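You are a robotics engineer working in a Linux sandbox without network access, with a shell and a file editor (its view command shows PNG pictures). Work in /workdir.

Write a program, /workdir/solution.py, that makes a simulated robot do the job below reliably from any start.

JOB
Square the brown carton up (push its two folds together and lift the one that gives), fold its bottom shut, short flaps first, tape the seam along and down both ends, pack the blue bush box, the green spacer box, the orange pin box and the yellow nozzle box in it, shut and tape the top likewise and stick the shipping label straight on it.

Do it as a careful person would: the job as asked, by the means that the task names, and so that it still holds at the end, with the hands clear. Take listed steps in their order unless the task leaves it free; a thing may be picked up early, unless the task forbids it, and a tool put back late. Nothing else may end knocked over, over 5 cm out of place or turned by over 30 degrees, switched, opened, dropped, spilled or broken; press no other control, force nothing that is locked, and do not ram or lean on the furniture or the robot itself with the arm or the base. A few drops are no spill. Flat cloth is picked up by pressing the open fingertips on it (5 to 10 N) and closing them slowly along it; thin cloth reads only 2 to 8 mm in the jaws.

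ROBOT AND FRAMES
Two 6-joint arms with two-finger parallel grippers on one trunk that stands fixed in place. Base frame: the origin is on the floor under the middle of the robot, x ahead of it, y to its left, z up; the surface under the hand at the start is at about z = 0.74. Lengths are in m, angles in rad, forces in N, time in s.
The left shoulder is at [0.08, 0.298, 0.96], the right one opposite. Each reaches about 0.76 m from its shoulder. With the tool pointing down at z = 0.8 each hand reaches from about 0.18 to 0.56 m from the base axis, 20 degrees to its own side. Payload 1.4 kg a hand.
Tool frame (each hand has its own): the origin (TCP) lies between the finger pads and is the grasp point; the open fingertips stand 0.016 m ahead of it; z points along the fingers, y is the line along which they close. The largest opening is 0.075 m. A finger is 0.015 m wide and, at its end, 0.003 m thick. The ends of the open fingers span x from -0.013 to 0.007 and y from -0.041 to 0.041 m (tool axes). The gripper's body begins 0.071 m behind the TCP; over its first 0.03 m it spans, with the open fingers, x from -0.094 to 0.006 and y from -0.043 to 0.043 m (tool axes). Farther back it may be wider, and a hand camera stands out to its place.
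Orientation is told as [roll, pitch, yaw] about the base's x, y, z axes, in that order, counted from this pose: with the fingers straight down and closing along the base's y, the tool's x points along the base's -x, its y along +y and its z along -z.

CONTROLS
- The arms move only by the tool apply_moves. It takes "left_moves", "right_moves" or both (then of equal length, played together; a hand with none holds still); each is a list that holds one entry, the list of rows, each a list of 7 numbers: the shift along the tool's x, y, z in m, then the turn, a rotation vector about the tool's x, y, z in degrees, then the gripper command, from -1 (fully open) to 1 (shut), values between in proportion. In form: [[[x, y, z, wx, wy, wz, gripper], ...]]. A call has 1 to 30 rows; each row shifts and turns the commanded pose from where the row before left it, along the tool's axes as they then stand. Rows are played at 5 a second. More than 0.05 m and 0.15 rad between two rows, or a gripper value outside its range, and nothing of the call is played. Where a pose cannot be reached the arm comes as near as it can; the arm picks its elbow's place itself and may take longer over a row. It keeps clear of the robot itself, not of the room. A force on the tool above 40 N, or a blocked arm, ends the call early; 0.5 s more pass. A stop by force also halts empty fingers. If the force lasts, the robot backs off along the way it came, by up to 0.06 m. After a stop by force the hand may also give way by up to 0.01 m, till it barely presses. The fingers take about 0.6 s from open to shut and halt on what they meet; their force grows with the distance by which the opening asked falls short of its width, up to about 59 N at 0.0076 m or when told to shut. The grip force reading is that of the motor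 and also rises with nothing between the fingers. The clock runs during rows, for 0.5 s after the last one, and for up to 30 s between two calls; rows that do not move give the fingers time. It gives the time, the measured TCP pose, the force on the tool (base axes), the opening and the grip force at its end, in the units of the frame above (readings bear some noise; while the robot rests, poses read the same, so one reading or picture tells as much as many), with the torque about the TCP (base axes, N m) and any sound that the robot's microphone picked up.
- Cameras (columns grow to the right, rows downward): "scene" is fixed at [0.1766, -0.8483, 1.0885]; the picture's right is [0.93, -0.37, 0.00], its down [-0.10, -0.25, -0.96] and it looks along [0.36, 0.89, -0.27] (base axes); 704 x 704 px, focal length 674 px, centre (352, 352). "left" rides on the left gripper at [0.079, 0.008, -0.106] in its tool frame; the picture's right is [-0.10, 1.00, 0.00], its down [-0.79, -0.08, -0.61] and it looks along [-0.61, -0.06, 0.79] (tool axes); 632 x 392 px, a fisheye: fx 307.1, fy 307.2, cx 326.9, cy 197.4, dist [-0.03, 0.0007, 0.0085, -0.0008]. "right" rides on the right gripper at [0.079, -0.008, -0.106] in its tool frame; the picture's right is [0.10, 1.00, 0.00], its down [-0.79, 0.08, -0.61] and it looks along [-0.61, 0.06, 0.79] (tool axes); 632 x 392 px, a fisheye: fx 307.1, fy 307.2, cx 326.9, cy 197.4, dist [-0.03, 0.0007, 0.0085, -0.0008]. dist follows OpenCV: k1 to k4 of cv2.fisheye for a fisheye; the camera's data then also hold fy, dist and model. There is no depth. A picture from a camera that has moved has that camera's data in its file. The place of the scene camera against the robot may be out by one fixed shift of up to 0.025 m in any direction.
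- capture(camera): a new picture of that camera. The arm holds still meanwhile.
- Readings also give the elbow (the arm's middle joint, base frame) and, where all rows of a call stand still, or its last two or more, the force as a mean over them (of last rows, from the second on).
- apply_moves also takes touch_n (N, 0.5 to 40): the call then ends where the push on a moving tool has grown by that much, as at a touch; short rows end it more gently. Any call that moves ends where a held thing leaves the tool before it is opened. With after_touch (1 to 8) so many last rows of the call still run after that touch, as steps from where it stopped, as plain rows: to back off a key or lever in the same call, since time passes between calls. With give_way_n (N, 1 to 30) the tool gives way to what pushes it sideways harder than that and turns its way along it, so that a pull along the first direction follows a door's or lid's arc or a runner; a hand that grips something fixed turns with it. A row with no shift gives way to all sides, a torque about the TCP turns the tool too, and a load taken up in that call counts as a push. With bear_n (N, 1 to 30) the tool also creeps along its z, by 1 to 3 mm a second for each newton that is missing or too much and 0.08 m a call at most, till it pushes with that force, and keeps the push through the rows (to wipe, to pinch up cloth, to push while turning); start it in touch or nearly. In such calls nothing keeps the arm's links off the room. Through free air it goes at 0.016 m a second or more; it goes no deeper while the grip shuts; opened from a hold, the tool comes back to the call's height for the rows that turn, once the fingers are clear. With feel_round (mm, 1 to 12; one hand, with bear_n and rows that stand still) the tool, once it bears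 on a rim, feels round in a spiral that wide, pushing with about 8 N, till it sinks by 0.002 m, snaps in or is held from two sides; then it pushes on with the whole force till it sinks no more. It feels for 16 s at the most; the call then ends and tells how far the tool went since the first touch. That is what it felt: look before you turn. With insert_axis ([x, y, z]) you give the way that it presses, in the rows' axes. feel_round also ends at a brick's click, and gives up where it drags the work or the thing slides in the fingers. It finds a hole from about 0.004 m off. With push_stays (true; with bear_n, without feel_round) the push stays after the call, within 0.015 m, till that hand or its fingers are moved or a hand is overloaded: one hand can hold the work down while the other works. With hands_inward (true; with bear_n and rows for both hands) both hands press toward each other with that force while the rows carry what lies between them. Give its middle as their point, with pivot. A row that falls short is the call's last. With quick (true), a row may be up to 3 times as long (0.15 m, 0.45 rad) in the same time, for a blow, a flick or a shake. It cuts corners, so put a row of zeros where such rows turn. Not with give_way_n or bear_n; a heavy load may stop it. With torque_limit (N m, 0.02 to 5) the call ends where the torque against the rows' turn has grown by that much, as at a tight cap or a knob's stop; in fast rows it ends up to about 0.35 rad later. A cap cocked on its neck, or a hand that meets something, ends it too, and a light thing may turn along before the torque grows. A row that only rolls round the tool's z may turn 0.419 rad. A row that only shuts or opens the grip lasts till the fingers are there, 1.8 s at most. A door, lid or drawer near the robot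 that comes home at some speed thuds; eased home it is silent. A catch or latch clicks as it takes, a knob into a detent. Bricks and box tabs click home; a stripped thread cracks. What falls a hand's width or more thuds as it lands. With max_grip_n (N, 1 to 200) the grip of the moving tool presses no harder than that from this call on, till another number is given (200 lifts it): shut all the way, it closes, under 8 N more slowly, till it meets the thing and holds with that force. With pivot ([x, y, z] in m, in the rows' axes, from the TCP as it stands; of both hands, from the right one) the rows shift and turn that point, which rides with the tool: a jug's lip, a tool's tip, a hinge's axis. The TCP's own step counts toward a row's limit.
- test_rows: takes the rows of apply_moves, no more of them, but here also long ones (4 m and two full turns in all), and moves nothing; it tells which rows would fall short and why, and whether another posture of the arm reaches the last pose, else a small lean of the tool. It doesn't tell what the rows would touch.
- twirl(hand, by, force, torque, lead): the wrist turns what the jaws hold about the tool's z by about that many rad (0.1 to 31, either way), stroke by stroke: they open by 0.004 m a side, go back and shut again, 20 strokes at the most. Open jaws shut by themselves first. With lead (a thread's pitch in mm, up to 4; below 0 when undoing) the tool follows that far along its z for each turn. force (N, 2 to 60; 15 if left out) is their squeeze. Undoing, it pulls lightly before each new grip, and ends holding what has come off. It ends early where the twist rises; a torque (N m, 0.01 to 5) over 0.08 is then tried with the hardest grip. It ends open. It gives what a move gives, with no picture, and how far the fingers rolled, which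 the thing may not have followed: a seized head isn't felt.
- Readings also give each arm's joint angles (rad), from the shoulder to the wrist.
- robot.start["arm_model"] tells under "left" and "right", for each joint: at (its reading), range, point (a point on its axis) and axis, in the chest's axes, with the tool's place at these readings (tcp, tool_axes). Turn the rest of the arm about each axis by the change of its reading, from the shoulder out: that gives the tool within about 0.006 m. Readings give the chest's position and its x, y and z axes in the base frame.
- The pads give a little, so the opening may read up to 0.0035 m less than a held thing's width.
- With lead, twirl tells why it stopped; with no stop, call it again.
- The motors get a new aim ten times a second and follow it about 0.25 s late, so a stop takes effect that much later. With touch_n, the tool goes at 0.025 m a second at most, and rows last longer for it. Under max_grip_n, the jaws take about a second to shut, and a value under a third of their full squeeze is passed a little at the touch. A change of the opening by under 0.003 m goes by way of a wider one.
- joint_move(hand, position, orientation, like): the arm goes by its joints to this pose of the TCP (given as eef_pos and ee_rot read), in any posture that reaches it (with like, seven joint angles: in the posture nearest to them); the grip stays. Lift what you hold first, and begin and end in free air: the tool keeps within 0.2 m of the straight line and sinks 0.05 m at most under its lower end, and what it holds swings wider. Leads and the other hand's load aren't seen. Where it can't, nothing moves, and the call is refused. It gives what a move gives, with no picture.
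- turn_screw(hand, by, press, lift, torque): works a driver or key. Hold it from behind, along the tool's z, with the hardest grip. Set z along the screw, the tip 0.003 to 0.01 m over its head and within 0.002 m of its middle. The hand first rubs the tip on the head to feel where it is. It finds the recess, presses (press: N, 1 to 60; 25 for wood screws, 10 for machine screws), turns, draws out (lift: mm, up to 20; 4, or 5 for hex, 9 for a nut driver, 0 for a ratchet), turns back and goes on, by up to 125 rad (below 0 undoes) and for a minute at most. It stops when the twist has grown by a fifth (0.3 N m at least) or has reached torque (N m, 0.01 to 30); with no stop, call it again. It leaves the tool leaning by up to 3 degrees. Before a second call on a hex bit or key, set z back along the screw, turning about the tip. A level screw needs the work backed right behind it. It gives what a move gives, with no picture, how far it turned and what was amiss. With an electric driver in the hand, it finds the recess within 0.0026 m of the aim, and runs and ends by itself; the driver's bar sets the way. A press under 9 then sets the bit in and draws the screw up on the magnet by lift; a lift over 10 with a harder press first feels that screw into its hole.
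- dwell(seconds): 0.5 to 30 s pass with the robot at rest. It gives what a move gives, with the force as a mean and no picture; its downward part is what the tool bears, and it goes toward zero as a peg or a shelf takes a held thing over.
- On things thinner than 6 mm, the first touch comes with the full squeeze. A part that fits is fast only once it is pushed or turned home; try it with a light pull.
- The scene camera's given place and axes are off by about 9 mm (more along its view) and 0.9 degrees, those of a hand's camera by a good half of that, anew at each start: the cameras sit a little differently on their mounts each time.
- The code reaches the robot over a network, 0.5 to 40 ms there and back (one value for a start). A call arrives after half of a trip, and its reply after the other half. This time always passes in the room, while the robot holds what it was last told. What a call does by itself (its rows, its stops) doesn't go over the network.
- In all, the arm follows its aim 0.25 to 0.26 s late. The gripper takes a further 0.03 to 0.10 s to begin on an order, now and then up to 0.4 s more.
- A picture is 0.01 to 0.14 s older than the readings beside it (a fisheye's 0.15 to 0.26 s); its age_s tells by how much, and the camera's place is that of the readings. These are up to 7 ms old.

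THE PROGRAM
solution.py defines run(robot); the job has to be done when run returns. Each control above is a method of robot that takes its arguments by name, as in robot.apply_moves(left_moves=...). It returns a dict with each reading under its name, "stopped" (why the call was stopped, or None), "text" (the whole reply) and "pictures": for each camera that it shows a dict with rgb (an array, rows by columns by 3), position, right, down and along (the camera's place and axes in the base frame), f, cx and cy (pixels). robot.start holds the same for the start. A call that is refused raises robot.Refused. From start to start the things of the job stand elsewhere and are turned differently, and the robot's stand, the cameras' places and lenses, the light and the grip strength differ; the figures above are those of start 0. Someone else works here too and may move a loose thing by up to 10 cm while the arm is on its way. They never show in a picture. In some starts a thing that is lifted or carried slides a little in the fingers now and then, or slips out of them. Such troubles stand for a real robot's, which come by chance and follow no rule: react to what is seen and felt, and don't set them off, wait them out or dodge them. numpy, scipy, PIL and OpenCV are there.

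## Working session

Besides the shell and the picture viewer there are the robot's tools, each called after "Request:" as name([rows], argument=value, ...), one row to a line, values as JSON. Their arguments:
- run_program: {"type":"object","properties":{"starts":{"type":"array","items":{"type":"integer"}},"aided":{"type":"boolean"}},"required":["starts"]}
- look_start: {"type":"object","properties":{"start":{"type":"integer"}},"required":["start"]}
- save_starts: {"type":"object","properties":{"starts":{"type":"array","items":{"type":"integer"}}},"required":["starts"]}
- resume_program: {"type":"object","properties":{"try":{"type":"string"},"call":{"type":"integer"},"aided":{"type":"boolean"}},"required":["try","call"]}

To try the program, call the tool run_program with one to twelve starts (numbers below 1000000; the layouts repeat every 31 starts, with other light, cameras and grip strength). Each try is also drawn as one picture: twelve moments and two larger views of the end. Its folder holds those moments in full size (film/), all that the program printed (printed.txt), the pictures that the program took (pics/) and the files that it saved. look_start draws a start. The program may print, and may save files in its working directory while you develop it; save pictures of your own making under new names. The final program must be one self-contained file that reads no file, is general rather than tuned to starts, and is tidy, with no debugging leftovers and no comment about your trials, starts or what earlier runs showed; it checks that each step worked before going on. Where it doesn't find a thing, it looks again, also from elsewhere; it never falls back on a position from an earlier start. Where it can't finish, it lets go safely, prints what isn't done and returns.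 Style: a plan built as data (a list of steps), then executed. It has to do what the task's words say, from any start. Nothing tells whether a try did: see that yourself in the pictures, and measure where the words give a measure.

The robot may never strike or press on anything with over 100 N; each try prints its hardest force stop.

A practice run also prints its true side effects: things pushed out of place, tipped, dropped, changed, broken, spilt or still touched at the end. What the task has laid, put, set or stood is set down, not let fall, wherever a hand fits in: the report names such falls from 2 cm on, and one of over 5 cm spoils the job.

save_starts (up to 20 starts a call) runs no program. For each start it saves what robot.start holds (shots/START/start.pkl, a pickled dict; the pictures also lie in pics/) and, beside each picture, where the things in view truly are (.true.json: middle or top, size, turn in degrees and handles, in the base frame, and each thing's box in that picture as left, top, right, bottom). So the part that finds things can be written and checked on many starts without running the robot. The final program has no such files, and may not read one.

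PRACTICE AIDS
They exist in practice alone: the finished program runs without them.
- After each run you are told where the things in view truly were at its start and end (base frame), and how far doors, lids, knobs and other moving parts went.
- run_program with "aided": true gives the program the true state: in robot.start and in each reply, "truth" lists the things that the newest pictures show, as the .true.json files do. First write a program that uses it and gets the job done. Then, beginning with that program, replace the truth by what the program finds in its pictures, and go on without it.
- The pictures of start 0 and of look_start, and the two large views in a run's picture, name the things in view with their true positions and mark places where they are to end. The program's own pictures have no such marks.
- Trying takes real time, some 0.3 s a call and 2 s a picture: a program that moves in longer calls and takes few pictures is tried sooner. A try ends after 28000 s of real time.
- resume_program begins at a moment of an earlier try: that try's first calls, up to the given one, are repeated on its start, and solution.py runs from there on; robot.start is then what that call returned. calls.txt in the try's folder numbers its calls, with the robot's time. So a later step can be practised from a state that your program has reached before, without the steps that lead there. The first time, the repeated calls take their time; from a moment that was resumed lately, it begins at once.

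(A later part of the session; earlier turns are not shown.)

Request:
run_program(starts=[128,137,145,155,162,163,164,165,166,167,171,172], aided=true)

```text
start 128: the program ran to its end; ended at 985 s after 637 calls; force stops 0; side effects: none; picture: runs/103_start128/film.png
truly, at the start (base frame, m): brown carton middle [0.457, -0.218, 0.742], turned -89.0 degrees; blue bush box middle [0.305, -0.02, 0.759], turned 168.0 degrees; brown carton inside top [0.413, -0.219, 0.828], turned -89.0 degrees; green spacer box middle [0.352, 0.167, 0.757], turned -174.0 degrees; orange pin box middle [0.481, 0.016, 0.755], turned 68.0 degrees; yellow nozzle box middle [0.494, 0.125, 0.758], turned 55.0 degrees; shipping label middle [0.612, 0.031, 0.815], turned -120.0 degrees; brown carton front bottom flap middle [0.363, -0.22, 0.742], turned to 0.0 degrees (shut 90.0, open 0.0); brown carton left bottom flap middle [0.367, -0.185, 0.749], turned to 0.0 degrees (shut 90.0, open 0.0); brown carton back bottom flap middle [0.367, -0.39, 0.752], turned to 0.0 degrees (shut 90.0, open 0.0); brown carton left wall middle [0.457, -0.183, 0.749], turned to 2.0 degrees (shut 90.0, open 0.0); brown carton right bottom flap middle [0.371, -0.425, 0.745], turned to -0.0 degrees (shut 90.0, open 0.0); brown carton back wall middle [0.46, -0.388, 0.752], turned to 178.0 degrees (shut 90.0, open 0.0); brown carton right wall middle [0.461, -0.424, 0.745], turned to 2.0 degrees (shut 90.0, open 0.0); brown carton left top flap middle [0.547, -0.182, 0.749], turned to 0.0 degrees (shut 90.0, open 0.0); brown carton front top flap middle [0.551, -0.217, 0.742], turned to 0.0 degrees (shut 90.0, open 0.0)
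truly, at the end (base frame, m): brown carton middle [0.377, -0.2, 0.792], turned 152.0 degrees; shipping label middle [0.396, -0.16, 0.845], turned -118.0 degrees; brown carton front top flap middle [0.397, -0.162, 0.843], turned to 90.2 degrees (shut 90.0, open 0.0); brown carton right top flap middle [0.347, -0.085, 0.835], turned to 95.0 degrees (shut 90.0, open 0.0); brown carton left top flap middle [0.485, -0.16, 0.839], turned to 89.9 degrees (shut 90.0, open 0.0); notes bin middle [0.52, 0.265, 0.802], turned -90.0 degrees; brown carton back top flap middle [0.434, -0.083, 0.843], turned to 90.1 degrees (shut 90.0, open 0.0); brown carton right wall middle [0.308, -0.065, 0.792], turned to 88.5 degrees (shut 90.0, open 0.0); brown carton left wall middle [0.524, -0.179, 0.792], turned to 88.5 degrees (shut 90.0, open 0.0); brown carton back wall middle [0.454, -0.045, 0.792], turned to 91.5 degrees (shut 90.0, open 0.0); red tape gun middle [0.487, -0.582, 0.769], turned 3.0 degrees
truly, parts that move: brown carton front bottom flap turns from 90 (shut) to 0 (open) degrees: 0 at the start, -1.6 to 90.3 on the way, 90 at the end; brown carton left bottom flap turns from 90 (shut) to 0 (open) degrees: 0 at the start, 0 to 160 on the way, 89.7 at the end; brown carton back bottom flap turns from 90 (shut) to 0 (open) degrees: 0 at the start, -0.1 to 90.3 on the way, 90 at the end; brown carton left wall turns from 90 (shut) to 0 (open) degrees: 2 at the start, 2 to 135 on the way, 88.5 at the end; brown carton right bottom flap turns from 90 (shut) to 0 (open) degrees: -0 at the start, -0 to 103 on the way, 89.7 at the end; brown carton back wall turns from 90 (shut) to 0 (open) degrees: 178 at the start, 45 to 178 on the way, 91.5 at the end; brown carton right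 wall turns from 90 (shut) to 0 (open) degrees: 2 at the start, 2 to 135 on the way, 88.5 at the end; brown carton left top flap turns from 90 (shut) to 0 (open) degrees: 0 at the start, -4.3 to 101.6 on the way, 89.9 at the end
0#21 1#45 2#83 3#103 4#114 5#210 6#298 7#336 8#347 9#366 10#384 11#402 12#420 13#516 14#593 15#604 16#632 17#637 DONE 637 [396 -160 845] [-2 -42 5] [76 114 0] y0.3 t0 [0.845, 0.845] tip [-340 332 161] w75.1

start 137: the program ran to its end; ended at 1075 s after 657 calls; force stops 0; side effects: none; picture: runs/103_start137/film.png
truly, at the start (base frame, m): brown carton middle [0.36, -0.191, 0.742], turned -68.0 degrees; blue bush box middle [0.354, 0.023, 0.759], turned 170.0 degrees; brown carton inside top [0.319, -0.208, 0.828], turned -68.0 degrees; green spacer box middle [0.275, 0.168, 0.757], turned -145.0 degrees; orange pin box middle [0.631, -0.095, 0.755], turned 76.0 degrees; yellow nozzle box middle [0.376, 0.14, 0.758], turned 77.0 degrees; shipping label middle [0.504, 0.081, 0.815], turned -73.0 degrees; brown carton left bottom flap middle [0.264, -0.193, 0.749], turned to 0.0 degrees (shut 90.0, open 0.0); brown carton front bottom flap middle [0.273, -0.227, 0.742], turned to 0.0 degrees (shut 90.0, open 0.0); brown carton left wall middle [0.347, -0.159, 0.749], turned to 2.0 degrees (shut 90.0, open 0.0); brown carton back bottom flap middle [0.338, -0.384, 0.752], turned to 0.0 degrees (shut 90.0, open 0.0); notes bin middle [0.47, 0.265, 0.802], turned -90.0 degrees; brown carton back wall middle [0.425, -0.348, 0.752], turned to 178.0 degrees (shut 90.0, open 0.0); brown carton left top flap middle [0.43, -0.125, 0.749], turned to 0.0 degrees (shut 90.0, open 0.0); brown carton front top flap middle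 [0.447, -0.156, 0.742], turned to 0.0 degrees (shut 90.0, open 0.0); brown carton right bottom flap middle [0.355, -0.415, 0.745], turned to -0.0 degrees (shut 90.0, open 0.0)
truly, at the end (base frame, m): brown carton middle [0.377, -0.201, 0.792], turned 154.0 degrees; shipping label middle [0.403, -0.16, 0.845], turned -117.0 degrees; brown carton front top flap middle [0.396, -0.162, 0.843], turned to 90.2 degrees (shut 90.0, open 0.0); brown carton right top flap middle [0.346, -0.09, 0.836], turned to 94.8 degrees (shut 90.0, open 0.0); notes bin middle [0.47, 0.265, 0.802], turned -90.0 degrees; brown carton left top flap middle [0.488, -0.158, 0.839], turned to 89.9 degrees (shut 90.0, open 0.0); brown carton back top flap middle [0.438, -0.086, 0.843], turned to 90.1 degrees (shut 90.0, open 0.0); brown carton right wall middle [0.308, -0.07, 0.792], turned to 91.1 degrees (shut 90.0, open 0.0); brown carton left wall middle [0.526, -0.178, 0.792], turned to 91.1 degrees (shut 90.0, open 0.0); brown carton back wall middle [0.457, -0.047, 0.792], turned to 88.9 degrees (shut 90.0, open 0.0); label feeder middle [0.529, 0.088, 0.777], turned -73.0 degrees
truly, parts that move: brown carton left bottom flap turns from 90 (shut) to 0 (open) degrees: 0 at the start, 0 to 160.1 on the way, 89.7 at the end; brown carton front bottom flap turns from 90 (shut) to 0 (open) degrees: 0 at the start, -2.6 to 90.3 on the way, 90 at the end; brown carton left wall turns from 90 (shut) to 0 (open) degrees: 2 at the start, 2 to 135 on the way, 91.1 at the end; brown carton back bottom flap turns from 90 (shut) to 0 (open) degrees: 0 at the start, -1.6 to 90.3 on the way, 90 at the end; brown carton back wall turns from 90 (shut) to 0 (open) degrees: 178 at the start, 45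 to 178 on the way, 88.9 at the end; brown carton left top flap turns from 90 (shut) to 0 (open) degrees: 0 at the start, 0 to 98.6 on the way, 89.9 at the end; brown carton front top flap turns from 90 (shut) to 0 (open) degrees: 0 at the start, -1.7 to 90.3 on the way, 90.2 at the end; brown carton right bottom flap turns from 90 (shut) to 0 (open) degrees: -0 at the start, -0 to 100 on the way, 89.7 at the end
0#21 1#57 2#86 3#106 4#117 5#213 6#301 7#340 8#351 9#370   NOTE #378 t661 pack:38>travel:78 stopped in row 2 (left hand): the held thing left the tool
10#403 11#421 12#440 13#536 14#613 15#624 16#652 17#657 DONE 657 [403 -160 845] [1 -34 5] [76 114 0] y-0.1 t0 [0.844, 0.845] tip [-336 344 165] w75.0

start 145: the program ran to its end; ended at 1106 s after 717 calls; force stops 0; side effects: none; picture: runs/103_start145/film.png
truly, at the start (base frame, m): brown carton middle [0.4, -0.145, 0.742], turned -90.0 degrees; blue bush box middle [0.305, 0.043, 0.759], turned -76.0 degrees; brown carton inside top [0.355, -0.145, 0.828], turned -90.0 degrees; green spacer box middle [0.255, 0.235, 0.757], turned -19.0 degrees; orange pin box middle [0.463, 0.059, 0.755], turned 89.0 degrees; yellow nozzle box middle [0.406, 0.18, 0.758], turned -146.0 degrees; shipping label middle [0.57, 0.105, 0.815], turned -90.0 degrees; brown carton left bottom flap middle [0.31, -0.11, 0.749], turned to 0.0 degrees (shut 90.0, open 0.0); brown carton front bottom flap middle [0.306, -0.145, 0.742], turned to 0.0 degrees (shut 90.0, open 0.0); brown carton left wall middle [0.4, -0.11, 0.749], turned to 2.0 degrees (shut 90.0, open 0.0); brown carton left top flap middle [0.49, -0.11, 0.749], turned to 0.0 degrees (shut 90.0, open 0.0); brown carton back bottom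 flap middle [0.306, -0.315, 0.752], turned to 0.0 degrees (shut 90.0, open 0.0); brown carton front top flap middle [0.494, -0.145, 0.742], turned to 0.0 degrees (shut 90.0, open 0.0); notes bin middle [0.47, 0.315, 0.802], turned -90.0 degrees; brown carton back wall middle [0.4, -0.315, 0.752], turned to 178.0 degrees (shut 90.0, open 0.0); brown carton right bottom flap middle [0.31, -0.35, 0.745], turned to -0.0 degrees (shut 90.0, open 0.0)
truly, at the end (base frame, m): brown carton middle [0.374, -0.194, 0.792], turned 150.0 degrees; shipping label middle [0.404, -0.15, 0.845], turned -121.0 degrees; brown carton front top flap middle [0.396, -0.157, 0.843], turned to 90.1 degrees (shut 90.0, open 0.0); notes bin middle [0.471, 0.32, 0.802], turned -92.0 degrees; brown carton right top flap middle [0.351, -0.081, 0.835], turned to 95.4 degrees (shut 90.0, open 0.0); brown carton left top flap middle [0.488, -0.159, 0.839], turned to 89.8 degrees (shut 90.0, open 0.0); brown carton back top flap middle [0.443, -0.083, 0.843], turned to 89.9 degrees (shut 90.0, open 0.0); brown carton front bottom flap middle [0.396, -0.157, 0.742], turned to 90.0 degrees (shut 90.0, open 0.0); brown carton right wall middle [0.314, -0.059, 0.792], turned to 91.2 degrees (shut 90.0, open 0.0); brown carton left wall middle [0.525, -0.181, 0.792], turned to 91.2 degrees (shut 90.0, open 0.0); red tape gun middle [0.427, -0.558, 0.769], turned 10.0 degrees; brown carton back wall middle [0.464, -0.046, 0.792], turned to 88.8 degrees (shut 90.0, open 0.0)
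truly, parts that move: brown carton left bottom flap turns from 90 (shut) to 0 (open) degrees: 0 at the start, 0 to 160.3 on the way, 89.7 at the end; brown carton front bottom flap turns from 90 (shut) to 0 (open) degrees: 0 at the start, -2.3 to 90.3 on the way, 90 at the end; brown carton left wall turns from 90 (shut) to 0 (open) degrees: 2 at the start, 2 to 135 on the way, 91.2 at the end; brown carton left top flap turns from 90 (shut) to 0 (open) degrees: 0 at the start, -1.4 to 100 on the way, 89.8 at the end; brown carton back bottom flap turns from 90 (shut) to 0 (open) degrees: 0 at the start, -1.5 to 90.3 on the way, 90 at the end; brown carton front top flap turns from 90 (shut) to 0 (open) degrees: 0 at the start, -1.8 to 90.3 on the way, 90.1 at the end; brown carton back wall turns from 90 (shut) to 0 (open) degrees: 178 at the start, 45 to 178 on the way, 88.8 at the end; brown carton right bottom flap turns from 90 (shut) to 0 (open) degrees: -0 at the start, -0 to 103.7 on the way, 89.7 at the end
0#21 1#33 2#64 3#83 4#104 5#200 6#376 7#415 8#426 9#444 10#462 11#480 12#499 13#595 14#673 15#684 16#712 17#717 DONE 717 [404 -150 845] [-1 -33 5] [76 114 0] y-2.5 t0 [0.845, 0.846] tip [-343 328 164] w74.9

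start 155: the program ran to its end; ended at 996 s after 634 calls; force stops 0; side effects: none; picture: runs/103_start155/film.png
truly, at the start (base frame, m): brown carton middle [0.45, -0.045, 0.742], turned -90.0 degrees; blue bush box middle [0.367, 0.144, 0.759], turned -154.0 degrees; brown carton inside top [0.405, -0.045, 0.828], turned -90.0 degrees; green spacer box middle [0.307, 0.296, 0.757], turned -155.0 degrees; orange pin box middle [0.516, 0.154, 0.755], turned 67.0 degrees; yellow nozzle box middle [0.435, 0.281, 0.758], turned -174.0 degrees; shipping label middle [0.62, 0.205, 0.815], turned -90.0 degrees; brown carton left bottom flap middle [0.36, -0.01, 0.749], turned to 0.0 degrees (shut 90.0, open 0.0); brown carton front bottom flap middle [0.356, -0.045, 0.742], turned to 0.0 degrees (shut 90.0, open 0.0); brown carton left wall middle [0.45, -0.01, 0.749], turned to 2.0 degrees (shut 90.0, open 0.0); brown carton back bottom flap middle [0.356, -0.215, 0.752], turned to 0.0 degrees (shut 90.0, open 0.0); brown carton right bottom flap middle [0.36, -0.25, 0.745], turned to -0.0 degrees (shut 90.0, open 0.0); brown carton back wall middle [0.45, -0.215, 0.752], turned to 178.0 degrees (shut 90.0, open 0.0); notes bin middle [0.52, 0.415, 0.802], turned -90.0 degrees; brown carton left top flap middle [0.54, -0.01, 0.749], turned to 0.0 degrees (shut 90.0, open 0.0); brown carton right wall middle [0.45, -0.25, 0.745], turned to 2.0 degrees (shut 90.0, open 0.0)
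truly, at the end (base frame, m): brown carton middle [0.382, -0.195, 0.792], turned 155.0 degrees; shipping label middle [0.402, -0.148, 0.845], turned -116.0 degrees; brown carton front top flap middle [0.4, -0.156, 0.843], turned to 90.1 degrees (shut 90.0, open 0.0); brown carton right top flap middle [0.346, -0.081, 0.835], turned to 95.4 degrees (shut 90.0, open 0.0); brown carton left top flap middle [0.487, -0.15, 0.839], turned to 89.8 degrees (shut 90.0, open 0.0); brown carton back top flap middle [0.433, -0.075, 0.843], turned to 90.0 degrees (shut 90.0, open 0.0); notes bin middle [0.52, 0.415, 0.802], turned -90.0 degrees; brown carton right wall middle [0.307, -0.063, 0.792], turned to 88.5 degrees (shut 90.0, open 0.0); brown carton front bottom flap middle [0.4, -0.156, 0.742], turned to 90.0 degrees (shut 90.0, open 0.0); red tape gun middle [0.478, -0.456, 0.769], turned 10.0 degrees; brown carton left wall middle [0.527, -0.168, 0.792], turned to 88.5 degrees (shut 90.0, open 0.0); brown carton back wall middle [0.452, -0.036, 0.792], turned to 91.5 degrees (shut 90.0, open 0.0); small parcel tape roll middle [0.4, -0.66, 0.764], turned -90.0 degrees
truly, parts that move: brown carton left bottom flap turns from 90 (shut) to 0 (open) degrees: 0 at the start, 0 to 162.7 on the way, 89.7 at the end; brown carton front bottom flap turns from 90 (shut) to 0 (open) degrees: 0 at the start, -2 to 90.3 on the way, 90 at the end; brown carton left wall turns from 90 (shut) to 0 (open) degrees: 2 at the start, 2 to 135 on the way, 88.5 at the end; brown carton back bottom flap turns from 90 (shut) to 0 (open) degrees: 0 at the start, -0.2 to 90.3 on the way, 90 at the end; brown carton right bottom flap turns from 90 (shut) to 0 (open) degrees: -0 at the start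, -0 to 101.6 on the way, 89.7 at the end; brown carton back wall turns from 90 (shut) to 0 (open) degrees: 178 at the start, 45 to 178 on the way, 91.5 at the end; brown carton left top flap turns from 90 (shut) to 0 (open) degrees: 0 at the start, -1.1 to 100.8 on the way, 89.8 at the end; brown carton right wall turns from 90 (shut) to 0 (open) degrees: 2 at the start, 2 to 135 on the way, 88.5 at the end
0#21 1#45 2#75 3#96 4#107 5#203 6#291 7#329 8#340 9#359 10#378 11#398 12#417 13#513 14#590 15#601 16#629 17#634 DONE 634 [402 -148 845] [1 -32 5] [76 114 0] y-1.2 t0 [0.845, 0.845] tip [-317 349 168] w74.9

start 162: the program ran to its end; ended at 1046 s after 661 calls; force stops 0; side effects: none; picture: runs/103_start162/film.png
truly, at the start (base frame, m): blue bush box middle [0.322, -0.009, 0.759], turned -10.0 degrees; brown carton inside top [0.504, -0.165, 0.828], turned -118.0 degrees; green spacer box middle [0.36, 0.123, 0.757], turned -48.0 degrees; orange pin box middle [0.452, -0.003, 0.755], turned 106.0 degrees; yellow nozzle box middle [0.481, 0.092, 0.758], turned 115.0 degrees; shipping label middle [0.642, 0.061, 0.815], turned -103.0 degrees; brown carton back bottom flap middle [0.381, -0.292, 0.752], turned to 0.0 degrees (shut 90.0, open 0.0); brown carton right bottom flap middle [0.369, -0.325, 0.745], turned to -0.0 degrees (shut 90.0, open 0.0); brown carton back wall middle [0.464, -0.336, 0.752], turned to 178.0 degrees (shut 90.0, open 0.0); brown carton front bottom flap middle [0.461, -0.142, 0.742], turned to 0.0 degrees (shut 90.0, open 0.0); brown carton right wall middle [0.448, -0.367, 0.745], turned to 2.0 degrees (shut 90.0, open 0.0); brown carton left bottom flap middle [0.48, -0.112, 0.749], turned to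 0.0 degrees (shut 90.0, open 0.0); brown carton left wall middle [0.56, -0.154, 0.749], turned to 2.0 degrees (shut 90.0, open 0.0); brown carton back top flap middle [0.548, -0.379, 0.752], turned to 0.0 degrees (shut 90.0, open 0.0); brown carton right top flap middle [0.528, -0.409, 0.745], turned to -0.0 degrees (shut 90.0, open 0.0); brown carton front top flap middle [0.627, -0.229, 0.742], turned to 0.0 degrees (shut 90.0, open 0.0)
truly, at the end (base frame, m): brown carton middle [0.395, -0.203, 0.792], turned 158.0 degrees; shipping label middle [0.409, -0.172, 0.845], turned -112.0 degrees; brown carton front top flap middle [0.412, -0.163, 0.843], turned to 90.1 degrees (shut 90.0, open 0.0); brown carton right top flap middle [0.355, -0.092, 0.832], turned to 99.4 degrees (shut 90.0, open 0.0); brown carton left top flap middle [0.501, -0.152, 0.839], turned to 89.8 degrees (shut 90.0, open 0.0); brown carton right wall middle [0.316, -0.076, 0.792], turned to 90.1 degrees (shut 90.0, open 0.0); brown carton back top flap middle [0.445, -0.082, 0.843], turned to 90.1 degrees (shut 90.0, open 0.0); brown carton front bottom flap middle [0.412, -0.163, 0.742], turned to 90.0 degrees (shut 90.0, open 0.0); notes bin middle [0.52, 0.265, 0.802], turned -90.0 degrees; brown carton left wall middle [0.541, -0.169, 0.792], turned to 90.1 degrees (shut 90.0, open 0.0); brown carton back wall middle [0.462, -0.042, 0.792], turned to 89.9 degrees (shut 90.0, open 0.0)
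truly, parts that move: brown carton back bottom flap turns from 90 (shut) to 0 (open) degrees: 0 at the start, -2.8 to 90.3 on the way, 90 at the end; brown carton right bottom flap turns from 90 (shut) to 0 (open) degrees: -0 at the start, -0 to 102.1 on the way, 89.7 at the end; brown carton back wall turns from 90 (shut) to 0 (open) degrees: 178 at the start, 45 to 178 on the way, 89.9 at the end; brown carton front bottom flap turns from 90 (shut) to 0 (open) degrees: 0 at the start, -2 to 90.3 on the way, 90 at the end; brown carton right wall turns from 90 (shut) to 0 (open) degrees: 2 at the start, 2 to 135 on the way, 90.1 at the end; brown carton left bottom flap turns from 90 (shut) to 0 (open) degrees: 0 at the start, 0 to 162.9 on the way, 89.7 at the end; brown carton left wall turns from 90 (shut) to 0 (open) degrees: 2 at the start, 2 to 135 on the way, 90.1 at the end; brown carton back top flap turns from 90 (shut) to 0 (open) degrees: 0 at the start, -2.7 to 90.3 on the way, 90.1 at the end
0#21 1#44 2#73 3#91 4#102 5#208 6#296 7#334 8#345   NOTE #353 t590 pack:37>take_box:68 stopped in row 1 (left hand): the held thing left the tool
9#376   NOTE #383 t645 pack:37>take_box:65 stopped in row 3 (left hand): the held thing left the tool
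10#407 11#425 12#444 13#540 14#617 15#628 16#656 17#661 DONE 661 [409 -172 845] [-1 -41 5] [76 114 0] y2.6 t0 [0.845, 0.845] tip [-332 360 168] w74.9

start 163: the program ran to its end; ended at 1423 s after 959 calls; force stops 0; side effects: pk carton back top is still touched; pk carton front top is still touched; picture: runs/103_start163/film.png
truly, at the start (base frame, m): brown carton middle [0.429, -0.156, 0.742], turned -88.0 degrees; blue bush box middle [0.325, 0.036, 0.759], turned 89.0 degrees; brown carton inside top [0.385, -0.158, 0.828], turned -88.0 degrees; green spacer box middle [0.316, 0.168, 0.757], turned -171.0 degrees; orange pin box middle [0.476, 0.079, 0.755], turned 73.0 degrees; yellow nozzle box middle [0.469, 0.175, 0.758], turned 50.0 degrees; shipping label middle [0.618, 0.064, 0.815], turned -71.0 degrees; brown carton left bottom flap middle [0.338, -0.125, 0.749], turned to 0.0 degrees (shut 90.0, open 0.0); brown carton front bottom flap middle [0.336, -0.16, 0.742], turned to 0.0 degrees (shut 90.0, open 0.0); brown carton left wall middle [0.428, -0.121, 0.749], turned to 2.0 degrees (shut 90.0, open 0.0); notes bin middle [0.52, 0.315, 0.802], turned -90.0 degrees; brown carton back bottom flap middle [0.342, -0.33, 0.752], turned to 0.0 degrees (shut 90.0, open 0.0); brown carton left top flap middle [0.518, -0.118, 0.749], turned to 0.0 degrees (shut 90.0, open 0.0); brown carton right bottom flap middle [0.347, -0.365, 0.745], turned to -0.0 degrees (shut 90.0, open 0.0); brown carton front top flap middle [0.523, -0.152, 0.742], turned to 0.0 degrees (shut 90.0, open 0.0); brown carton back wall middle [0.436, -0.326, 0.752], turned to 178.0 degrees (shut 90.0, open 0.0)
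truly, at the end (base frame, m): brown carton middle [0.383, -0.208, 0.792], turned 156.0 degrees; shipping label middle [0.618, 0.064, 0.815], turned -71.0 degrees; brown carton right top flap middle [0.344, -0.094, 0.835], turned to 95.7 degrees (shut 90.0, open 0.0); brown carton right wall middle [0.305, -0.078, 0.792], turned to 88.2 degrees (shut 90.0, open 0.0); brown carton back top flap middle [0.431, -0.086, 0.843], turned to 90.3 degrees (shut 90.0, open 0.0); brown carton front top flap middle [0.4, -0.168, 0.843], turned to 90.3 degrees (shut 90.0, open 0.0); brown carton right bottom flap middle [0.344, -0.094, 0.745], turned to 89.7 degrees (shut 90.0, open 0.0); brown carton back wall middle [0.449, -0.047, 0.792], turned to 91.8 degrees (shut 90.0, open 0.0); brown carton front bottom flap middle [0.4, -0.168, 0.742], turned to 90.0 degrees (shut 90.0, open 0.0); brown carton left top flap middle [0.487, -0.16, 0.839], turned to 90.0 degrees (shut 90.0, open 0.0); brown carton left wall middle [0.527, -0.177, 0.792], turned to 88.2 degrees (shut 90.0, open 0.0); label feeder middle [0.642, 0.072, 0.777], turned -71.0 degrees; red tape gun middle [0.487, -0.557, 0.769], turned 30.0 degrees
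truly, parts that move: brown carton left bottom flap turns from 90 (shut) to 0 (open) degrees: 0 at the start, 0 to 161.3 on the way, 89.7 at the end; brown carton front bottom flap turns from 90 (shut) to 0 (open) degrees: 0 at the start, -2.1 to 90.3 on the way, 90 at the end; brown carton left wall turns from 90 (shut) to 0 (open) degrees: 2 at the start, 2 to 135 on the way, 88.2 at the end; brown carton back bottom flap turns from 90 (shut) to 0 (open) degrees: 0 at the start, -0.8 to 90.3 on the way, 90 at the end; brown carton left top flap turns from 90 (shut) to 0 (open) degrees: 0 at the start, 0 to 99.6 on the way, 90 at the end; brown carton right bottom flap turns from 90 (shut) to 0 (open) degrees: -0 at the start, -0 to 103 on the way, 89.7 at the end; brown carton front top flap turns from 90 (shut) to 0 (open) degrees: 0 at the start, -0.8 to 90.3 on the way, 90.3 at the end; brown carton back wall turns from 90 (shut) to 0 (open) degrees: 178 at the start, 45 to 178 on the way, 91.8 at the end
0#21 1#44 2#73 3#92 4#113 5#209 6#286 7#324 8#335 9#353   NOTE #361 t598 pack:38>travel:78 heard: thud stopped in row 15 (left hand): the held thing left the tool
10#386 11#405 12#423 13#519 FAILED 14 #959 the tape does not cover the seam

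start 164: the program ran to its end; ended at 1014 s after 648 calls; force stops 0; side effects: none; picture: runs/103_start164/film.png
truly, at the start (base frame, m): brown carton middle [0.451, -0.119, 0.742], turned -81.0 degrees; blue bush box middle [0.311, 0.112, 0.759], turned -116.0 degrees; brown carton inside top [0.406, -0.126, 0.828], turned -81.0 degrees; green spacer box middle [0.394, 0.206, 0.757], turned -64.0 degrees; orange pin box middle [0.43, 0.096, 0.755], turned 122.0 degrees; yellow nozzle box middle [0.319, 0.304, 0.758], turned 18.0 degrees; shipping label middle [0.656, 0.079, 0.815], turned -89.0 degrees; brown carton left bottom flap middle [0.356, -0.099, 0.749], turned to 0.0 degrees (shut 90.0, open 0.0); brown carton front bottom flap middle [0.358, -0.134, 0.742], turned to 0.0 degrees (shut 90.0, open 0.0); brown carton left wall middle [0.445, -0.085, 0.749], turned to 2.0 degrees (shut 90.0, open 0.0); brown carton back bottom flap middle [0.384, -0.302, 0.752], turned to 0.0 degrees (shut 90.0, open 0.0); brown carton left top flap middle [0.534, -0.071, 0.749], turned to 0.0 degrees (shut 90.0, open 0.0); brown carton back wall middle [0.477, -0.287, 0.752], turned to 178.0 degrees (shut 90.0, open 0.0); brown carton right bottom flap middle [0.393, -0.336, 0.745], turned to -0.0 degrees (shut 90.0, open 0.0); brown carton front top flap middle [0.543, -0.105, 0.742], turned to 0.0 degrees (shut 90.0, open 0.0); brown carton right wall middle [0.482, -0.322, 0.745], turned to 2.0 degrees (shut 90.0, open 0.0)
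truly, at the end (base frame, m): brown carton middle [0.38, -0.209, 0.792], turned 154.0 degrees; shipping label middle [0.397, -0.171, 0.845], turned -117.0 degrees; brown carton front top flap middle [0.399, -0.17, 0.843], turned to 90.2 degrees (shut 90.0, open 0.0); brown carton right top flap middle [0.346, -0.094, 0.835], turned to 96.0 degrees (shut 90.0, open 0.0); brown carton left top flap middle [0.487, -0.165, 0.839], turned to 89.9 degrees (shut 90.0, open 0.0); brown carton back top flap middle [0.434, -0.09, 0.843], turned to 90.1 degrees (shut 90.0, open 0.0); brown carton right wall middle [0.307, -0.076, 0.792], turned to 88.4 degrees (shut 90.0, open 0.0); brown carton front bottom flap middle [0.399, -0.17, 0.742], turned to 90.0 degrees (shut 90.0, open 0.0); notes bin middle [0.52, 0.365, 0.802], turned -90.0 degrees; brown carton left wall middle [0.526, -0.183, 0.792], turned to 88.4 degrees (shut 90.0, open 0.0); red tape gun middle [0.484, -0.494, 0.769], turned 2.0 degrees; brown carton back wall middle [0.453, -0.051, 0.792], turned to 91.6 degrees (shut 90.0, open 0.0)
truly, parts that move: brown carton left bottom flap turns from 90 (shut) to 0 (open) degrees: 0 at the start, 0 to 162.4 on the way, 89.7 at the end; brown carton front bottom flap turns from 90 (shut) to 0 (open) degrees: 0 at the start, -2.2 to 90.3 on the way, 90 at the end; brown carton left wall turns from 90 (shut) to 0 (open) degrees: 2 at the start, 2 to 135 on the way, 88.4 at the end; brown carton back bottom flap turns from 90 (shut) to 0 (open) degrees: 0 at the start, -1.8 to 90.3 on the way, 90 at the end; brown carton left top flap turns from 90 (shut) to 0 (open) degrees: 0 at the start, 0 to 98.3 on the way, 89.9 at the end; brown carton back wall turns from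 90 (shut) to 0 (open) degrees: 178 at the start, 45 to 178 on the way, 91.6 at the end; brown carton right bottom flap turns from 90 (shut) to 0 (open) degrees: -0 at the start, -0 to 102.2 on the way, 89.7 at the end; brown carton front top flap turns from 90 (shut) to 0 (open) degrees: 0 at the start, -2.1 to 90.3 on the way, 90.2 at the end
0#21   NOTE #40 t78 set_box:85>travel:78 stopped in row 10 (left hand): the held thing left the tool
1#57 2#86 3#105 4#126 5#222 6#310 7#347 8#358 9#377 10#395 11#413 12#431 13#527 14#604 15#615 16#643 17#648 DONE 648 [397 -171 845] [3 -37 5] [76 114 0] y0.7 t0 [0.845, 0.845] tip [-340 350 160] w75.0

start 165: the program ran to its end; ended at 998 s after 634 calls; force stops 0; side effects: none; picture: runs/103_start165/film.png
truly, at the start (base frame, m): brown carton middle [0.4, -0.195, 0.742], turned -90.0 degrees; blue bush box middle [0.363, -0.038, 0.759], turned 90.0 degrees; brown carton inside top [0.355, -0.195, 0.828], turned -90.0 degrees; green spacer box middle [0.291, 0.179, 0.757], turned 19.0 degrees; orange pin box middle [0.564, -0.088, 0.755], turned -2.0 degrees; yellow nozzle box middle [0.474, 0.124, 0.758], turned -47.0 degrees; shipping label middle [0.57, 0.055, 0.815], turned -90.0 degrees; brown carton front bottom flap middle [0.306, -0.195, 0.742], turned to 0.0 degrees (shut 90.0, open 0.0); brown carton left bottom flap middle [0.31, -0.16, 0.749], turned to 0.0 degrees (shut 90.0, open 0.0); brown carton left wall middle [0.4, -0.16, 0.749], turned to 2.0 degrees (shut 90.0, open 0.0); brown carton back bottom flap middle [0.306, -0.365, 0.752], turned to 0.0 degrees (shut 90.0, open 0.0); brown carton back wall middle [0.4, -0.365, 0.752], turned to 178.0 degrees (shut 90.0,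 open 0.0); brown carton right bottom flap middle [0.31, -0.4, 0.745], turned to -0.0 degrees (shut 90.0, open 0.0); brown carton right wall middle [0.4, -0.4, 0.745], turned to 2.0 degrees (shut 90.0, open 0.0); brown carton front top flap middle [0.494, -0.195, 0.742], turned to 0.0 degrees (shut 90.0, open 0.0); brown carton left top flap middle [0.49, -0.16, 0.749], turned to 0.0 degrees (shut 90.0, open 0.0)
truly, at the end (base frame, m): brown carton middle [0.382, -0.215, 0.792], turned 156.0 degrees; shipping label middle [0.396, -0.176, 0.845], turned -116.0 degrees; brown carton front top flap middle [0.4, -0.175, 0.843], turned to 90.2 degrees (shut 90.0, open 0.0); brown carton right top flap middle [0.344, -0.101, 0.834], turned to 97.5 degrees (shut 90.0, open 0.0); brown carton left top flap middle [0.487, -0.168, 0.839], turned to 89.9 degrees (shut 90.0, open 0.0); notes bin middle [0.47, 0.265, 0.802], turned -90.0 degrees; brown carton right wall middle [0.304, -0.085, 0.792], turned to 88.3 degrees (shut 90.0, open 0.0); brown carton back top flap middle [0.431, -0.094, 0.843], turned to 90.1 degrees (shut 90.0, open 0.0); brown carton front bottom flap middle [0.4, -0.175, 0.742], turned to 90.0 degrees (shut 90.0, open 0.0); brown carton left wall middle [0.527, -0.184, 0.792], turned to 88.3 degrees (shut 90.0, open 0.0); brown carton back wall middle [0.449, -0.054, 0.792], turned to 91.7 degrees (shut 90.0, open 0.0); red tape gun middle [0.42, -0.607, 0.769], turned 9.0 degrees
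truly, parts that move: brown carton front bottom flap turns from 90 (shut) to 0 (open) degrees: 0 at the start, -2.8 to 90.3 on the way, 90 at the end; brown carton left bottom flap turns from 90 (shut) to 0 (open) degrees: 0 at the start, 0 to 160.6 on the way, 89.7 at the end; brown carton left wall turns from 90 (shut) to 0 (open) degrees: 2 at the start, 2 to 135 on the way, 88.3 at the end; brown carton back bottom flap turns from 90 (shut) to 0 (open) degrees: 0 at the start, -2.1 to 90.3 on the way, 90 at the end; brown carton back wall turns from 90 (shut) to 0 (open) degrees: 178 at the start, 45 to 178 on the way, 91.7 at the end; brown carton right bottom flap turns from 90 (shut) to 0 (open) degrees: -0 at the start, -0 to 105.3 on the way, 89.7 at the end; brown carton right wall turns from 90 (shut) to 0 (open) degrees: 2 at the start, 2 to 135 on the way, 88.3 at the end; brown carton front top flap turns from 90 (shut) to 0 (open) degrees: 0 at the start, -2.3 to 90.3 on the way, 90.2 at the end
0#21 1#44 2#74   NOTE #85 t169 tip_over:303>roll:269 the right forearm leant on something, up to 6 N
  NOTE #86 t176 tip_over:303>roll:272 the right forearm leant on something, up to 5 N
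3#95 4#106 5#202 6#280 7#320 8#331 9#350 10#368 11#387 12#406 13#502 14#590 15#601 16#629 17#634 DONE 634 [396 -176 845] [-3 -40 5] [76 114 0] y-0.8 t0 [0.845, 0.845] tip [-330 365 169] w74.5

start 166: the program ran to its end; ended at 1300 s after 869 calls; force stops 0; side effects: none; picture: runs/103_start166/film.png
truly, at the start (base frame, m): blue bush box middle [0.406, 0.167, 0.759], turned 127.0 degrees; brown carton inside top [0.451, -0.026, 0.828], turned -100.0 degrees; green spacer box middle [0.306, 0.165, 0.757], turned -178.0 degrees; orange pin box middle [0.338, 0.334, 0.755], turned -15.0 degrees; yellow nozzle box middle [0.496, 0.272, 0.758], turned 167.0 degrees; shipping label middle [0.611, 0.216, 0.815], turned -95.0 degrees; brown carton front bottom flap middle [0.403, -0.017, 0.742], turned to 0.0 degrees (shut 90.0, open 0.0); brown carton left bottom flap middle [0.412, 0.017, 0.749], turned to 0.0 degrees (shut 90.0, open 0.0); brown carton back bottom flap middle [0.374, -0.185, 0.752], turned to 0.0 degrees (shut 90.0, open 0.0); brown carton right bottom flap middle [0.372, -0.22, 0.745], turned to -0.0 degrees (shut 90.0, open 0.0); brown carton left wall middle [0.501, 0.002, 0.749], turned to 2.0 degrees (shut 90.0, open 0.0); brown carton back wall middle [0.467, -0.201, 0.752], turned to 178.0 degrees (shut 90.0, open 0.0); brown carton right wall middle [0.461, -0.235, 0.745], turned to 2.0 degrees (shut 90.0, open 0.0); notes bin middle [0.52, 0.415, 0.802], turned -90.0 degrees; brown carton front top flap middle [0.588, -0.049, 0.742], turned to 0.0 degrees (shut 90.0, open 0.0); brown carton left top flap middle [0.59, -0.013, 0.749], turned to 0.0 degrees (shut 90.0, open 0.0)
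truly, at the end (base frame, m): brown carton middle [0.391, -0.211, 0.792], turned 156.0 degrees; shipping label middle [0.403, -0.174, 0.845], turned -116.0 degrees; brown carton front top flap middle [0.408, -0.172, 0.843], turned to 90.2 degrees (shut 90.0, open 0.0); brown carton right top flap middle [0.351, -0.098, 0.834], turned to 97.2 degrees (shut 90.0, open 0.0); brown carton left top flap middle [0.495, -0.163, 0.839], turned to 89.9 degrees (shut 90.0, open 0.0); brown carton right wall middle [0.312, -0.082, 0.792], turned to 88.3 degrees (shut 90.0, open 0.0); brown carton back top flap middle [0.439, -0.09, 0.843], turned to 90.1 degrees (shut 90.0, open 0.0); brown carton front bottom flap middle [0.408, -0.172, 0.742], turned to 90.0 degrees (shut 90.0, open 0.0); notes bin middle [0.52, 0.415, 0.802], turned -90.0 degrees; red tape gun middle [0.476, -0.501, 0.769], turned 4.0 degrees; brown carton left wall middle [0.535, -0.18, 0.792], turned to 88.3 degrees (shut 90.0, open 0.0); brown carton back bottom flap middle [0.439, -0.09, 0.742], turned to 90.0 degrees (shut 90.0, open 0.0); brown carton back wall middle [0.456, -0.05, 0.792], turned to 91.7 degrees (shut 90.0, open 0.0); small parcel tape roll middle [0.4, -0.66, 0.764], turned -90.0 degrees
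truly, parts that move: brown carton front bottom flap turns from 90 (shut) to 0 (open) degrees: 0 at the start, -2.4 to 90.3 on the way, 90 at the end; brown carton left bottom flap turns from 90 (shut) to 0 (open) degrees: 0 at the start, 0 to 162.5 on the way, 89.7 at the end; brown carton back bottom flap turns from 90 (shut) to 0 (open) degrees: 0 at the start, -1.8 to 90.3 on the way, 90 at the end; brown carton right bottom flap turns from 90 (shut) to 0 (open) degrees: -0 at the start, -0 to 104.3 on the way, 89.7 at the end; brown carton left wall turns from 90 (shut) to 0 (open) degrees: 2 at the start, 2 to 135 on the way, 88.3 at the end; brown carton back wall turns from 90 (shut) to 0 (open) degrees: 178 at the start, 45 to 178 on the way, 91.7 at the end; brown carton right wall turns from 90 (shut) to 0 (open) degrees: 2 at the start, 2 to 135 on the way, 88.3 at the end; brown carton front top flap turns from 90 (shut) to 0 (open) degrees: 0 at the start, -1.2 to 90.3 on the way, 90.2 at the end
0#21 1#22 2#51 3#72 4#83 5#179 6#267 7#304 8#315 9#333 10#351 11#369 12#388 13#484   NOTE #604 t892 lay_strip:273>roll_tape:249 heard: snap, rip
  NOTE #692 t1017 lay_strip:273>roll_tape:249 heard: snap, rip
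14#825 15#836 16#864 17#869 DONE 869 [403 -174 845] [0 -34 5] [76 114 0] y-0.4 t0 [0.845, 0.845] tip [-332 363 164] w74.7

start 167: the program ran to its end; ended at 979 s after 627 calls; force stops 0; side effects: none; picture: runs/103_start167/film.png
truly, at the start (base frame, m): brown carton middle [0.45, -0.145, 0.742], turned -90.0 degrees; blue bush box middle [0.344, 0.029, 0.759], turned -22.0 degrees; brown carton inside top [0.405, -0.145, 0.828], turned -90.0 degrees; green spacer box middle [0.315, 0.199, 0.757], turned 44.0 degrees; orange pin box middle [0.526, 0.034, 0.755], turned -170.0 degrees; yellow nozzle box middle [0.462, 0.121, 0.758], turned -87.0 degrees; shipping label middle [0.62, 0.105, 0.815], turned -90.0 degrees; brown carton front bottom flap middle [0.356, -0.145, 0.742], turned to 0.0 degrees (shut 90.0, open 0.0); brown carton left bottom flap middle [0.36, -0.11, 0.749], turned to 0.0 degrees (shut 90.0, open 0.0); brown carton back bottom flap middle [0.356, -0.315, 0.752], turned to 0.0 degrees (shut 90.0, open 0.0); brown carton left wall middle [0.45, -0.11, 0.749], turned to 2.0 degrees (shut 90.0, open 0.0); brown carton right bottom flap middle [0.36, -0.35, 0.745], turned to -0.0 degrees (shut 90.0, open 0.0); notes bin middle [0.52, 0.315, 0.802], turned -90.0 degrees; brown carton back wall middle [0.45, -0.315, 0.752], turned to 178.0 degrees (shut 90.0, open 0.0); brown carton right wall middle [0.45, -0.35, 0.745], turned to 2.0 degrees (shut 90.0, open 0.0); brown carton left top flap middle [0.54, -0.11, 0.749], turned to 0.0 degrees (shut 90.0, open 0.0)
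truly, at the end (base frame, m): brown carton middle [0.383, -0.205, 0.792], turned 156.0 degrees; shipping label middle [0.394, -0.172, 0.845], turned -114.0 degrees; brown carton front top flap middle [0.4, -0.166, 0.843], turned to 90.2 degrees (shut 90.0, open 0.0); brown carton right top flap middle [0.345, -0.092, 0.833], turned to 98.6 degrees (shut 90.0, open 0.0); brown carton left top flap middle [0.488, -0.158, 0.839], turned to 89.9 degrees (shut 90.0, open 0.0); brown carton back top flap middle [0.433, -0.085, 0.843], turned to 90.1 degrees (shut 90.0, open 0.0); brown carton right wall middle [0.305, -0.076, 0.792], turned to 88.9 degrees (shut 90.0, open 0.0); brown carton front bottom flap middle [0.4, -0.166, 0.742], turned to 90.0 degrees (shut 90.0, open 0.0); notes bin middle [0.52, 0.315, 0.802], turned -90.0 degrees; brown carton left wall middle [0.528, -0.175, 0.792], turned to 88.9 degrees (shut 90.0, open 0.0); brown carton back bottom flap middle [0.433, -0.085, 0.742], turned to 90.0 degrees (shut 90.0, open 0.0); brown carton back wall middle [0.451, -0.045, 0.792], turned to 91.1 degrees (shut 90.0, open 0.0); red tape gun middle [0.479, -0.564, 0.769], turned 10.0 degrees
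truly, parts that move: brown carton front bottom flap turns from 90 (shut) to 0 (open) degrees: 0 at the start, -2.6 to 90.3 on the way, 90 at the end; brown carton left bottom flap turns from 90 (shut) to 0 (open) degrees: 0 at the start, 0 to 163.2 on the way, 89.7 at the end; brown carton back bottom flap turns from 90 (shut) to 0 (open) degrees: 0 at the start, -3.4 to 90.3 on the way, 90 at the end; brown carton left wall turns from 90 (shut) to 0 (open) degrees: 2 at the start, 2 to 135 on the way, 88.9 at the end; brown carton right bottom flap turns from 90 (shut) to 0 (open) degrees: -0 at the start, -0 to 100 on the way, 89.7 at the end; brown carton back wall turns from 90 (shut) to 0 (open) degrees: 178 at the start, 45 to 178 on the way, 91.1 at the end; brown carton right wall turns from 90 (shut) to 0 (open) degrees: 2 at the start, 2 to 135 on the way, 88.9 at the end; brown carton left top flap turns from 90 (shut) to 0 (open) degrees: 0 at the start, 0 to 98.2 on the way, 89.9 at the end
0#21 1#44 2#73 3#93 4#104 5#200 6#288 7#326 8#337 9#355 10#373 11#391 12#410 13#506 14#583 15#594 16#622 17#627 DONE 627 [394 -172 845] [-3 -39 5] [76 114 0] y1.5 t0 [0.845, 0.845] tip [-329 361 167] w74.6

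start 171: the program ran to its end; ended at 978 s after 640 calls; force stops 0; side effects: none; picture: runs/103_start171/film.png
truly, at the start (base frame, m): blue bush box middle [0.381, 0.021, 0.759], turned 163.0 degrees; brown carton inside top [0.461, -0.172, 0.828], turned -118.0 degrees; green spacer box middle [0.343, 0.125, 0.757], turned -125.0 degrees; orange pin box middle [0.478, 0.011, 0.755], turned 15.0 degrees; yellow nozzle box middle [0.545, 0.111, 0.758], turned -72.0 degrees; shipping label middle [0.648, 0.082, 0.815], turned -80.0 degrees; brown carton back bottom flap middle [0.338, -0.299, 0.752], turned to 0.0 degrees (shut 90.0, open 0.0); brown carton right bottom flap middle [0.325, -0.332, 0.745], turned to -0.0 degrees (shut 90.0, open 0.0); brown carton back wall middle [0.421, -0.343, 0.752], turned to 178.0 degrees (shut 90.0, open 0.0); brown carton front bottom flap middle [0.417, -0.149, 0.742], turned to 0.0 degrees (shut 90.0, open 0.0); brown carton right wall middle [0.405, -0.374, 0.745], turned to 2.0 degrees (shut 90.0, open 0.0); brown carton left bottom flap middle [0.437, -0.12, 0.749], turned to 0.0 degrees (shut 90.0, open 0.0); brown carton left wall middle [0.517, -0.162, 0.749], turned to 2.0 degrees (shut 90.0, open 0.0); brown carton back top flap middle [0.504, -0.387, 0.752], turned to 0.0 degrees (shut 90.0, open 0.0); brown carton right top flap middle [0.485, -0.416, 0.745], turned to -0.0 degrees (shut 90.0, open 0.0); brown carton front top flap middle [0.583, -0.236, 0.742], turned to 0.0 degrees (shut 90.0, open 0.0)
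truly, at the end (base frame, m): brown carton middle [0.379, -0.213, 0.792], turned 154.0 degrees; shipping label middle [0.402, -0.174, 0.845], turned -116.0 degrees; brown carton front top flap middle [0.398, -0.174, 0.843], turned to 90.2 degrees (shut 90.0, open 0.0); brown carton right top flap middle [0.344, -0.098, 0.835], turned to 95.6 degrees (shut 90.0, open 0.0); brown carton left top flap middle [0.485, -0.169, 0.839], turned to 89.9 degrees (shut 90.0, open 0.0); brown carton back top flap middle [0.432, -0.094, 0.843], turned to 90.1 degrees (shut 90.0, open 0.0); brown carton right wall middle [0.305, -0.08, 0.792], turned to 88.4 degrees (shut 90.0, open 0.0); notes bin middle [0.52, 0.265, 0.802], turned -90.0 degrees; brown carton front bottom flap middle [0.398, -0.174, 0.742], turned to 90.0 degrees (shut 90.0, open 0.0); brown carton left wall middle [0.524, -0.187, 0.792], turned to 88.4 degrees (shut 90.0, open 0.0); brown carton back bottom flap middle [0.432, -0.094, 0.742], turned to 90.0 degrees (shut 90.0, open 0.0); brown carton back wall middle [0.451, -0.055, 0.792], turned to 91.6 degrees (shut 90.0, open 0.0); red tape gun middle [0.5, -0.578, 0.769], turned 16.0 degrees
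truly, parts that move: brown carton back bottom flap turns from 90 (shut) to 0 (open) degrees: 0 at the start, -2.9 to 90.3 on the way, 90 at the end; brown carton right bottom flap turns from 90 (shut) to 0 (open) degrees: -0 at the start, -0 to 102.8 on the way, 89.7 at the end; brown carton back wall turns from 90 (shut) to 0 (open) degrees: 178 at the start, 45 to 178 on the way, 91.6 at the end; brown carton front bottom flap turns from 90 (shut) to 0 (open) degrees: 0 at the start, -3.3 to 90.3 on the way, 90 at the end; brown carton right wall turns from 90 (shut) to 0 (open) degrees: 2 at the start, 2 to 135 on the way, 88.4 at the end; brown carton left bottom flap turns from 90 (shut) to 0 (open) degrees: 0 at the start, 0 to 162.1 on the way, 89.7 at the end; brown carton left wall turns from 90 (shut) to 0 (open) degrees: 2 at the start, 2 to 135 on the way, 88.4 at the end; brown carton back top flap turns from 90 (shut) to 0 (open) degrees: 0 at the start, -1.5 to 90.3 on the way, 90.1 at the end
0#21 1#46 2#76 3#94 4#105 5#211 6#299 7#337 8#348 9#368 10#387 11#405 12#423 13#519 14#596 15#607 16#635 17#640 DONE 640 [402 -174 845] [4 -41 5] [76 114 0] y-0.1 t0 [0.845, 0.845] tip [-330 355 166] w74.8

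start 172: the program ran to its end; ended at 1040 s after 664 calls; force stops 1, the hardest at 40 N; side effects: none; picture: runs/103_start172/film.png
truly, at the start (base frame, m): brown carton middle [0.448, -0.19, 0.742], turned -62.0 degrees; blue bush box middle [0.32, 0.007, 0.759], turned -47.0 degrees; brown carton inside top [0.409, -0.211, 0.828], turned -62.0 degrees; green spacer box middle [0.341, 0.112, 0.757], turned -100.0 degrees; orange pin box middle [0.432, 0.05, 0.755], turned -172.0 degrees; yellow nozzle box middle [0.633, -0.106, 0.758], turned 93.0 degrees; shipping label middle [0.55, 0.047, 0.815], turned -77.0 degrees; brown carton left bottom flap middle [0.352, -0.202, 0.749], turned to 0.0 degrees (shut 90.0, open 0.0); brown carton front bottom flap middle [0.365, -0.235, 0.742], turned to 0.0 degrees (shut 90.0, open 0.0); brown carton left wall middle [0.431, -0.159, 0.749], turned to 2.0 degrees (shut 90.0, open 0.0); brown carton back bottom flap middle [0.446, -0.384, 0.752], turned to 0.0 degrees (shut 90.0, open 0.0); notes bin middle [0.47, 0.265, 0.802], turned -90.0 degrees; brown carton left top flap middle [0.511, -0.117, 0.749], turned to 0.0 degrees (shut 90.0, open 0.0); brown carton back wall middle [0.528, -0.34, 0.752], turned to 178.0 degrees (shut 90.0, open 0.0); brown carton front top flap middle [0.531, -0.146, 0.742], turned to 0.0 degrees (shut 90.0, open 0.0); brown carton right bottom flap middle [0.466, -0.414, 0.745], turned to -0.0 degrees (shut 90.0, open 0.0)
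truly, at the end (base frame, m): brown carton middle [0.373, -0.211, 0.792], turned 154.0 degrees; brown carton inside top [0.411, -0.133, 0.748], turned 154.0 degrees; shipping label middle [0.39, -0.164, 0.845], turned -117.0 degrees; brown carton front top flap middle [0.392, -0.172, 0.843], turned to 90.2 degrees (shut 90.0, open 0.0); brown carton right top flap middle [0.339, -0.096, 0.834], turned to 97.4 degrees (shut 90.0, open 0.0); notes bin middle [0.469, 0.268, 0.802], turned -91.0 degrees; brown carton back top flap middle [0.427, -0.092, 0.843], turned to 90.1 degrees (shut 90.0, open 0.0); brown carton right wall middle [0.301, -0.078, 0.792], turned to 88.6 degrees (shut 90.0, open 0.0); brown carton front bottom flap middle [0.392, -0.172, 0.742], turned to 90.0 degrees (shut 90.0, open 0.0); brown carton left wall middle [0.519, -0.186, 0.792], turned to 88.6 degrees (shut 90.0, open 0.0); brown carton back wall middle [0.446, -0.053, 0.792], turned to 91.4 degrees (shut 90.0, open 0.0); red tape gun middle [0.431, -0.656, 0.769], turned 3.0 degrees
truly, parts that move: brown carton left bottom flap turns from 90 (shut) to 0 (open) degrees: 0 at the start, 0 to 161.8 on the way, 89.7 at the end; brown carton front bottom flap turns from 90 (shut) to 0 (open) degrees: 0 at the start, -1.8 to 90.3 on the way, 90 at the end; brown carton left wall turns from 90 (shut) to 0 (open) degrees: 2 at the start, 2 to 135 on the way, 88.6 at the end; brown carton back bottom flap turns from 90 (shut) to 0 (open) degrees: 0 at the start, -0.1 to 90.3 on the way, 90 at the end; brown carton left top flap turns from 90 (shut) to 0 (open) degrees: 0 at the start, -0.2 to 99.8 on the way, 89.9 at the end; brown carton back wall turns from 90 (shut) to 0 (open) degrees: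 178 at the start, 45 to 178 on the way, 91.4 at the end; brown carton front top flap turns from 90 (shut) to 0 (open) degrees: 0 at the start, -1.1 to 90.3 on the way, 90.2 at the end; brown carton right bottom flap turns from 90 (shut) to 0 (open) degrees: -0 at the start, -0 to 106.5 on the way, 89.7 at the end
0#21 1#56   NOTE #82 t151 square_up:230>pop_open:166 stopped in row 23 (left hand): the force on the tool passed its limit at 40 N (the readings are from after the stop); th
2#108 3#126 4#137 5#233 6#321 7#361 8#372 9#390 10#409 11#427 12#446 13#542 14#619 15#630   NOTE #649 t1002 run:3>stick_label:152 left hand out of reach, : row 1 (row 1: the arm can't take that pose from this posture; short by 0
16#659 17#664 DONE 664 [390 -164 845] [-3 -33 5] [76 114 0] y-1.1 t0 [0.844, 0.845] tip [-323 360 166] w75.0
```

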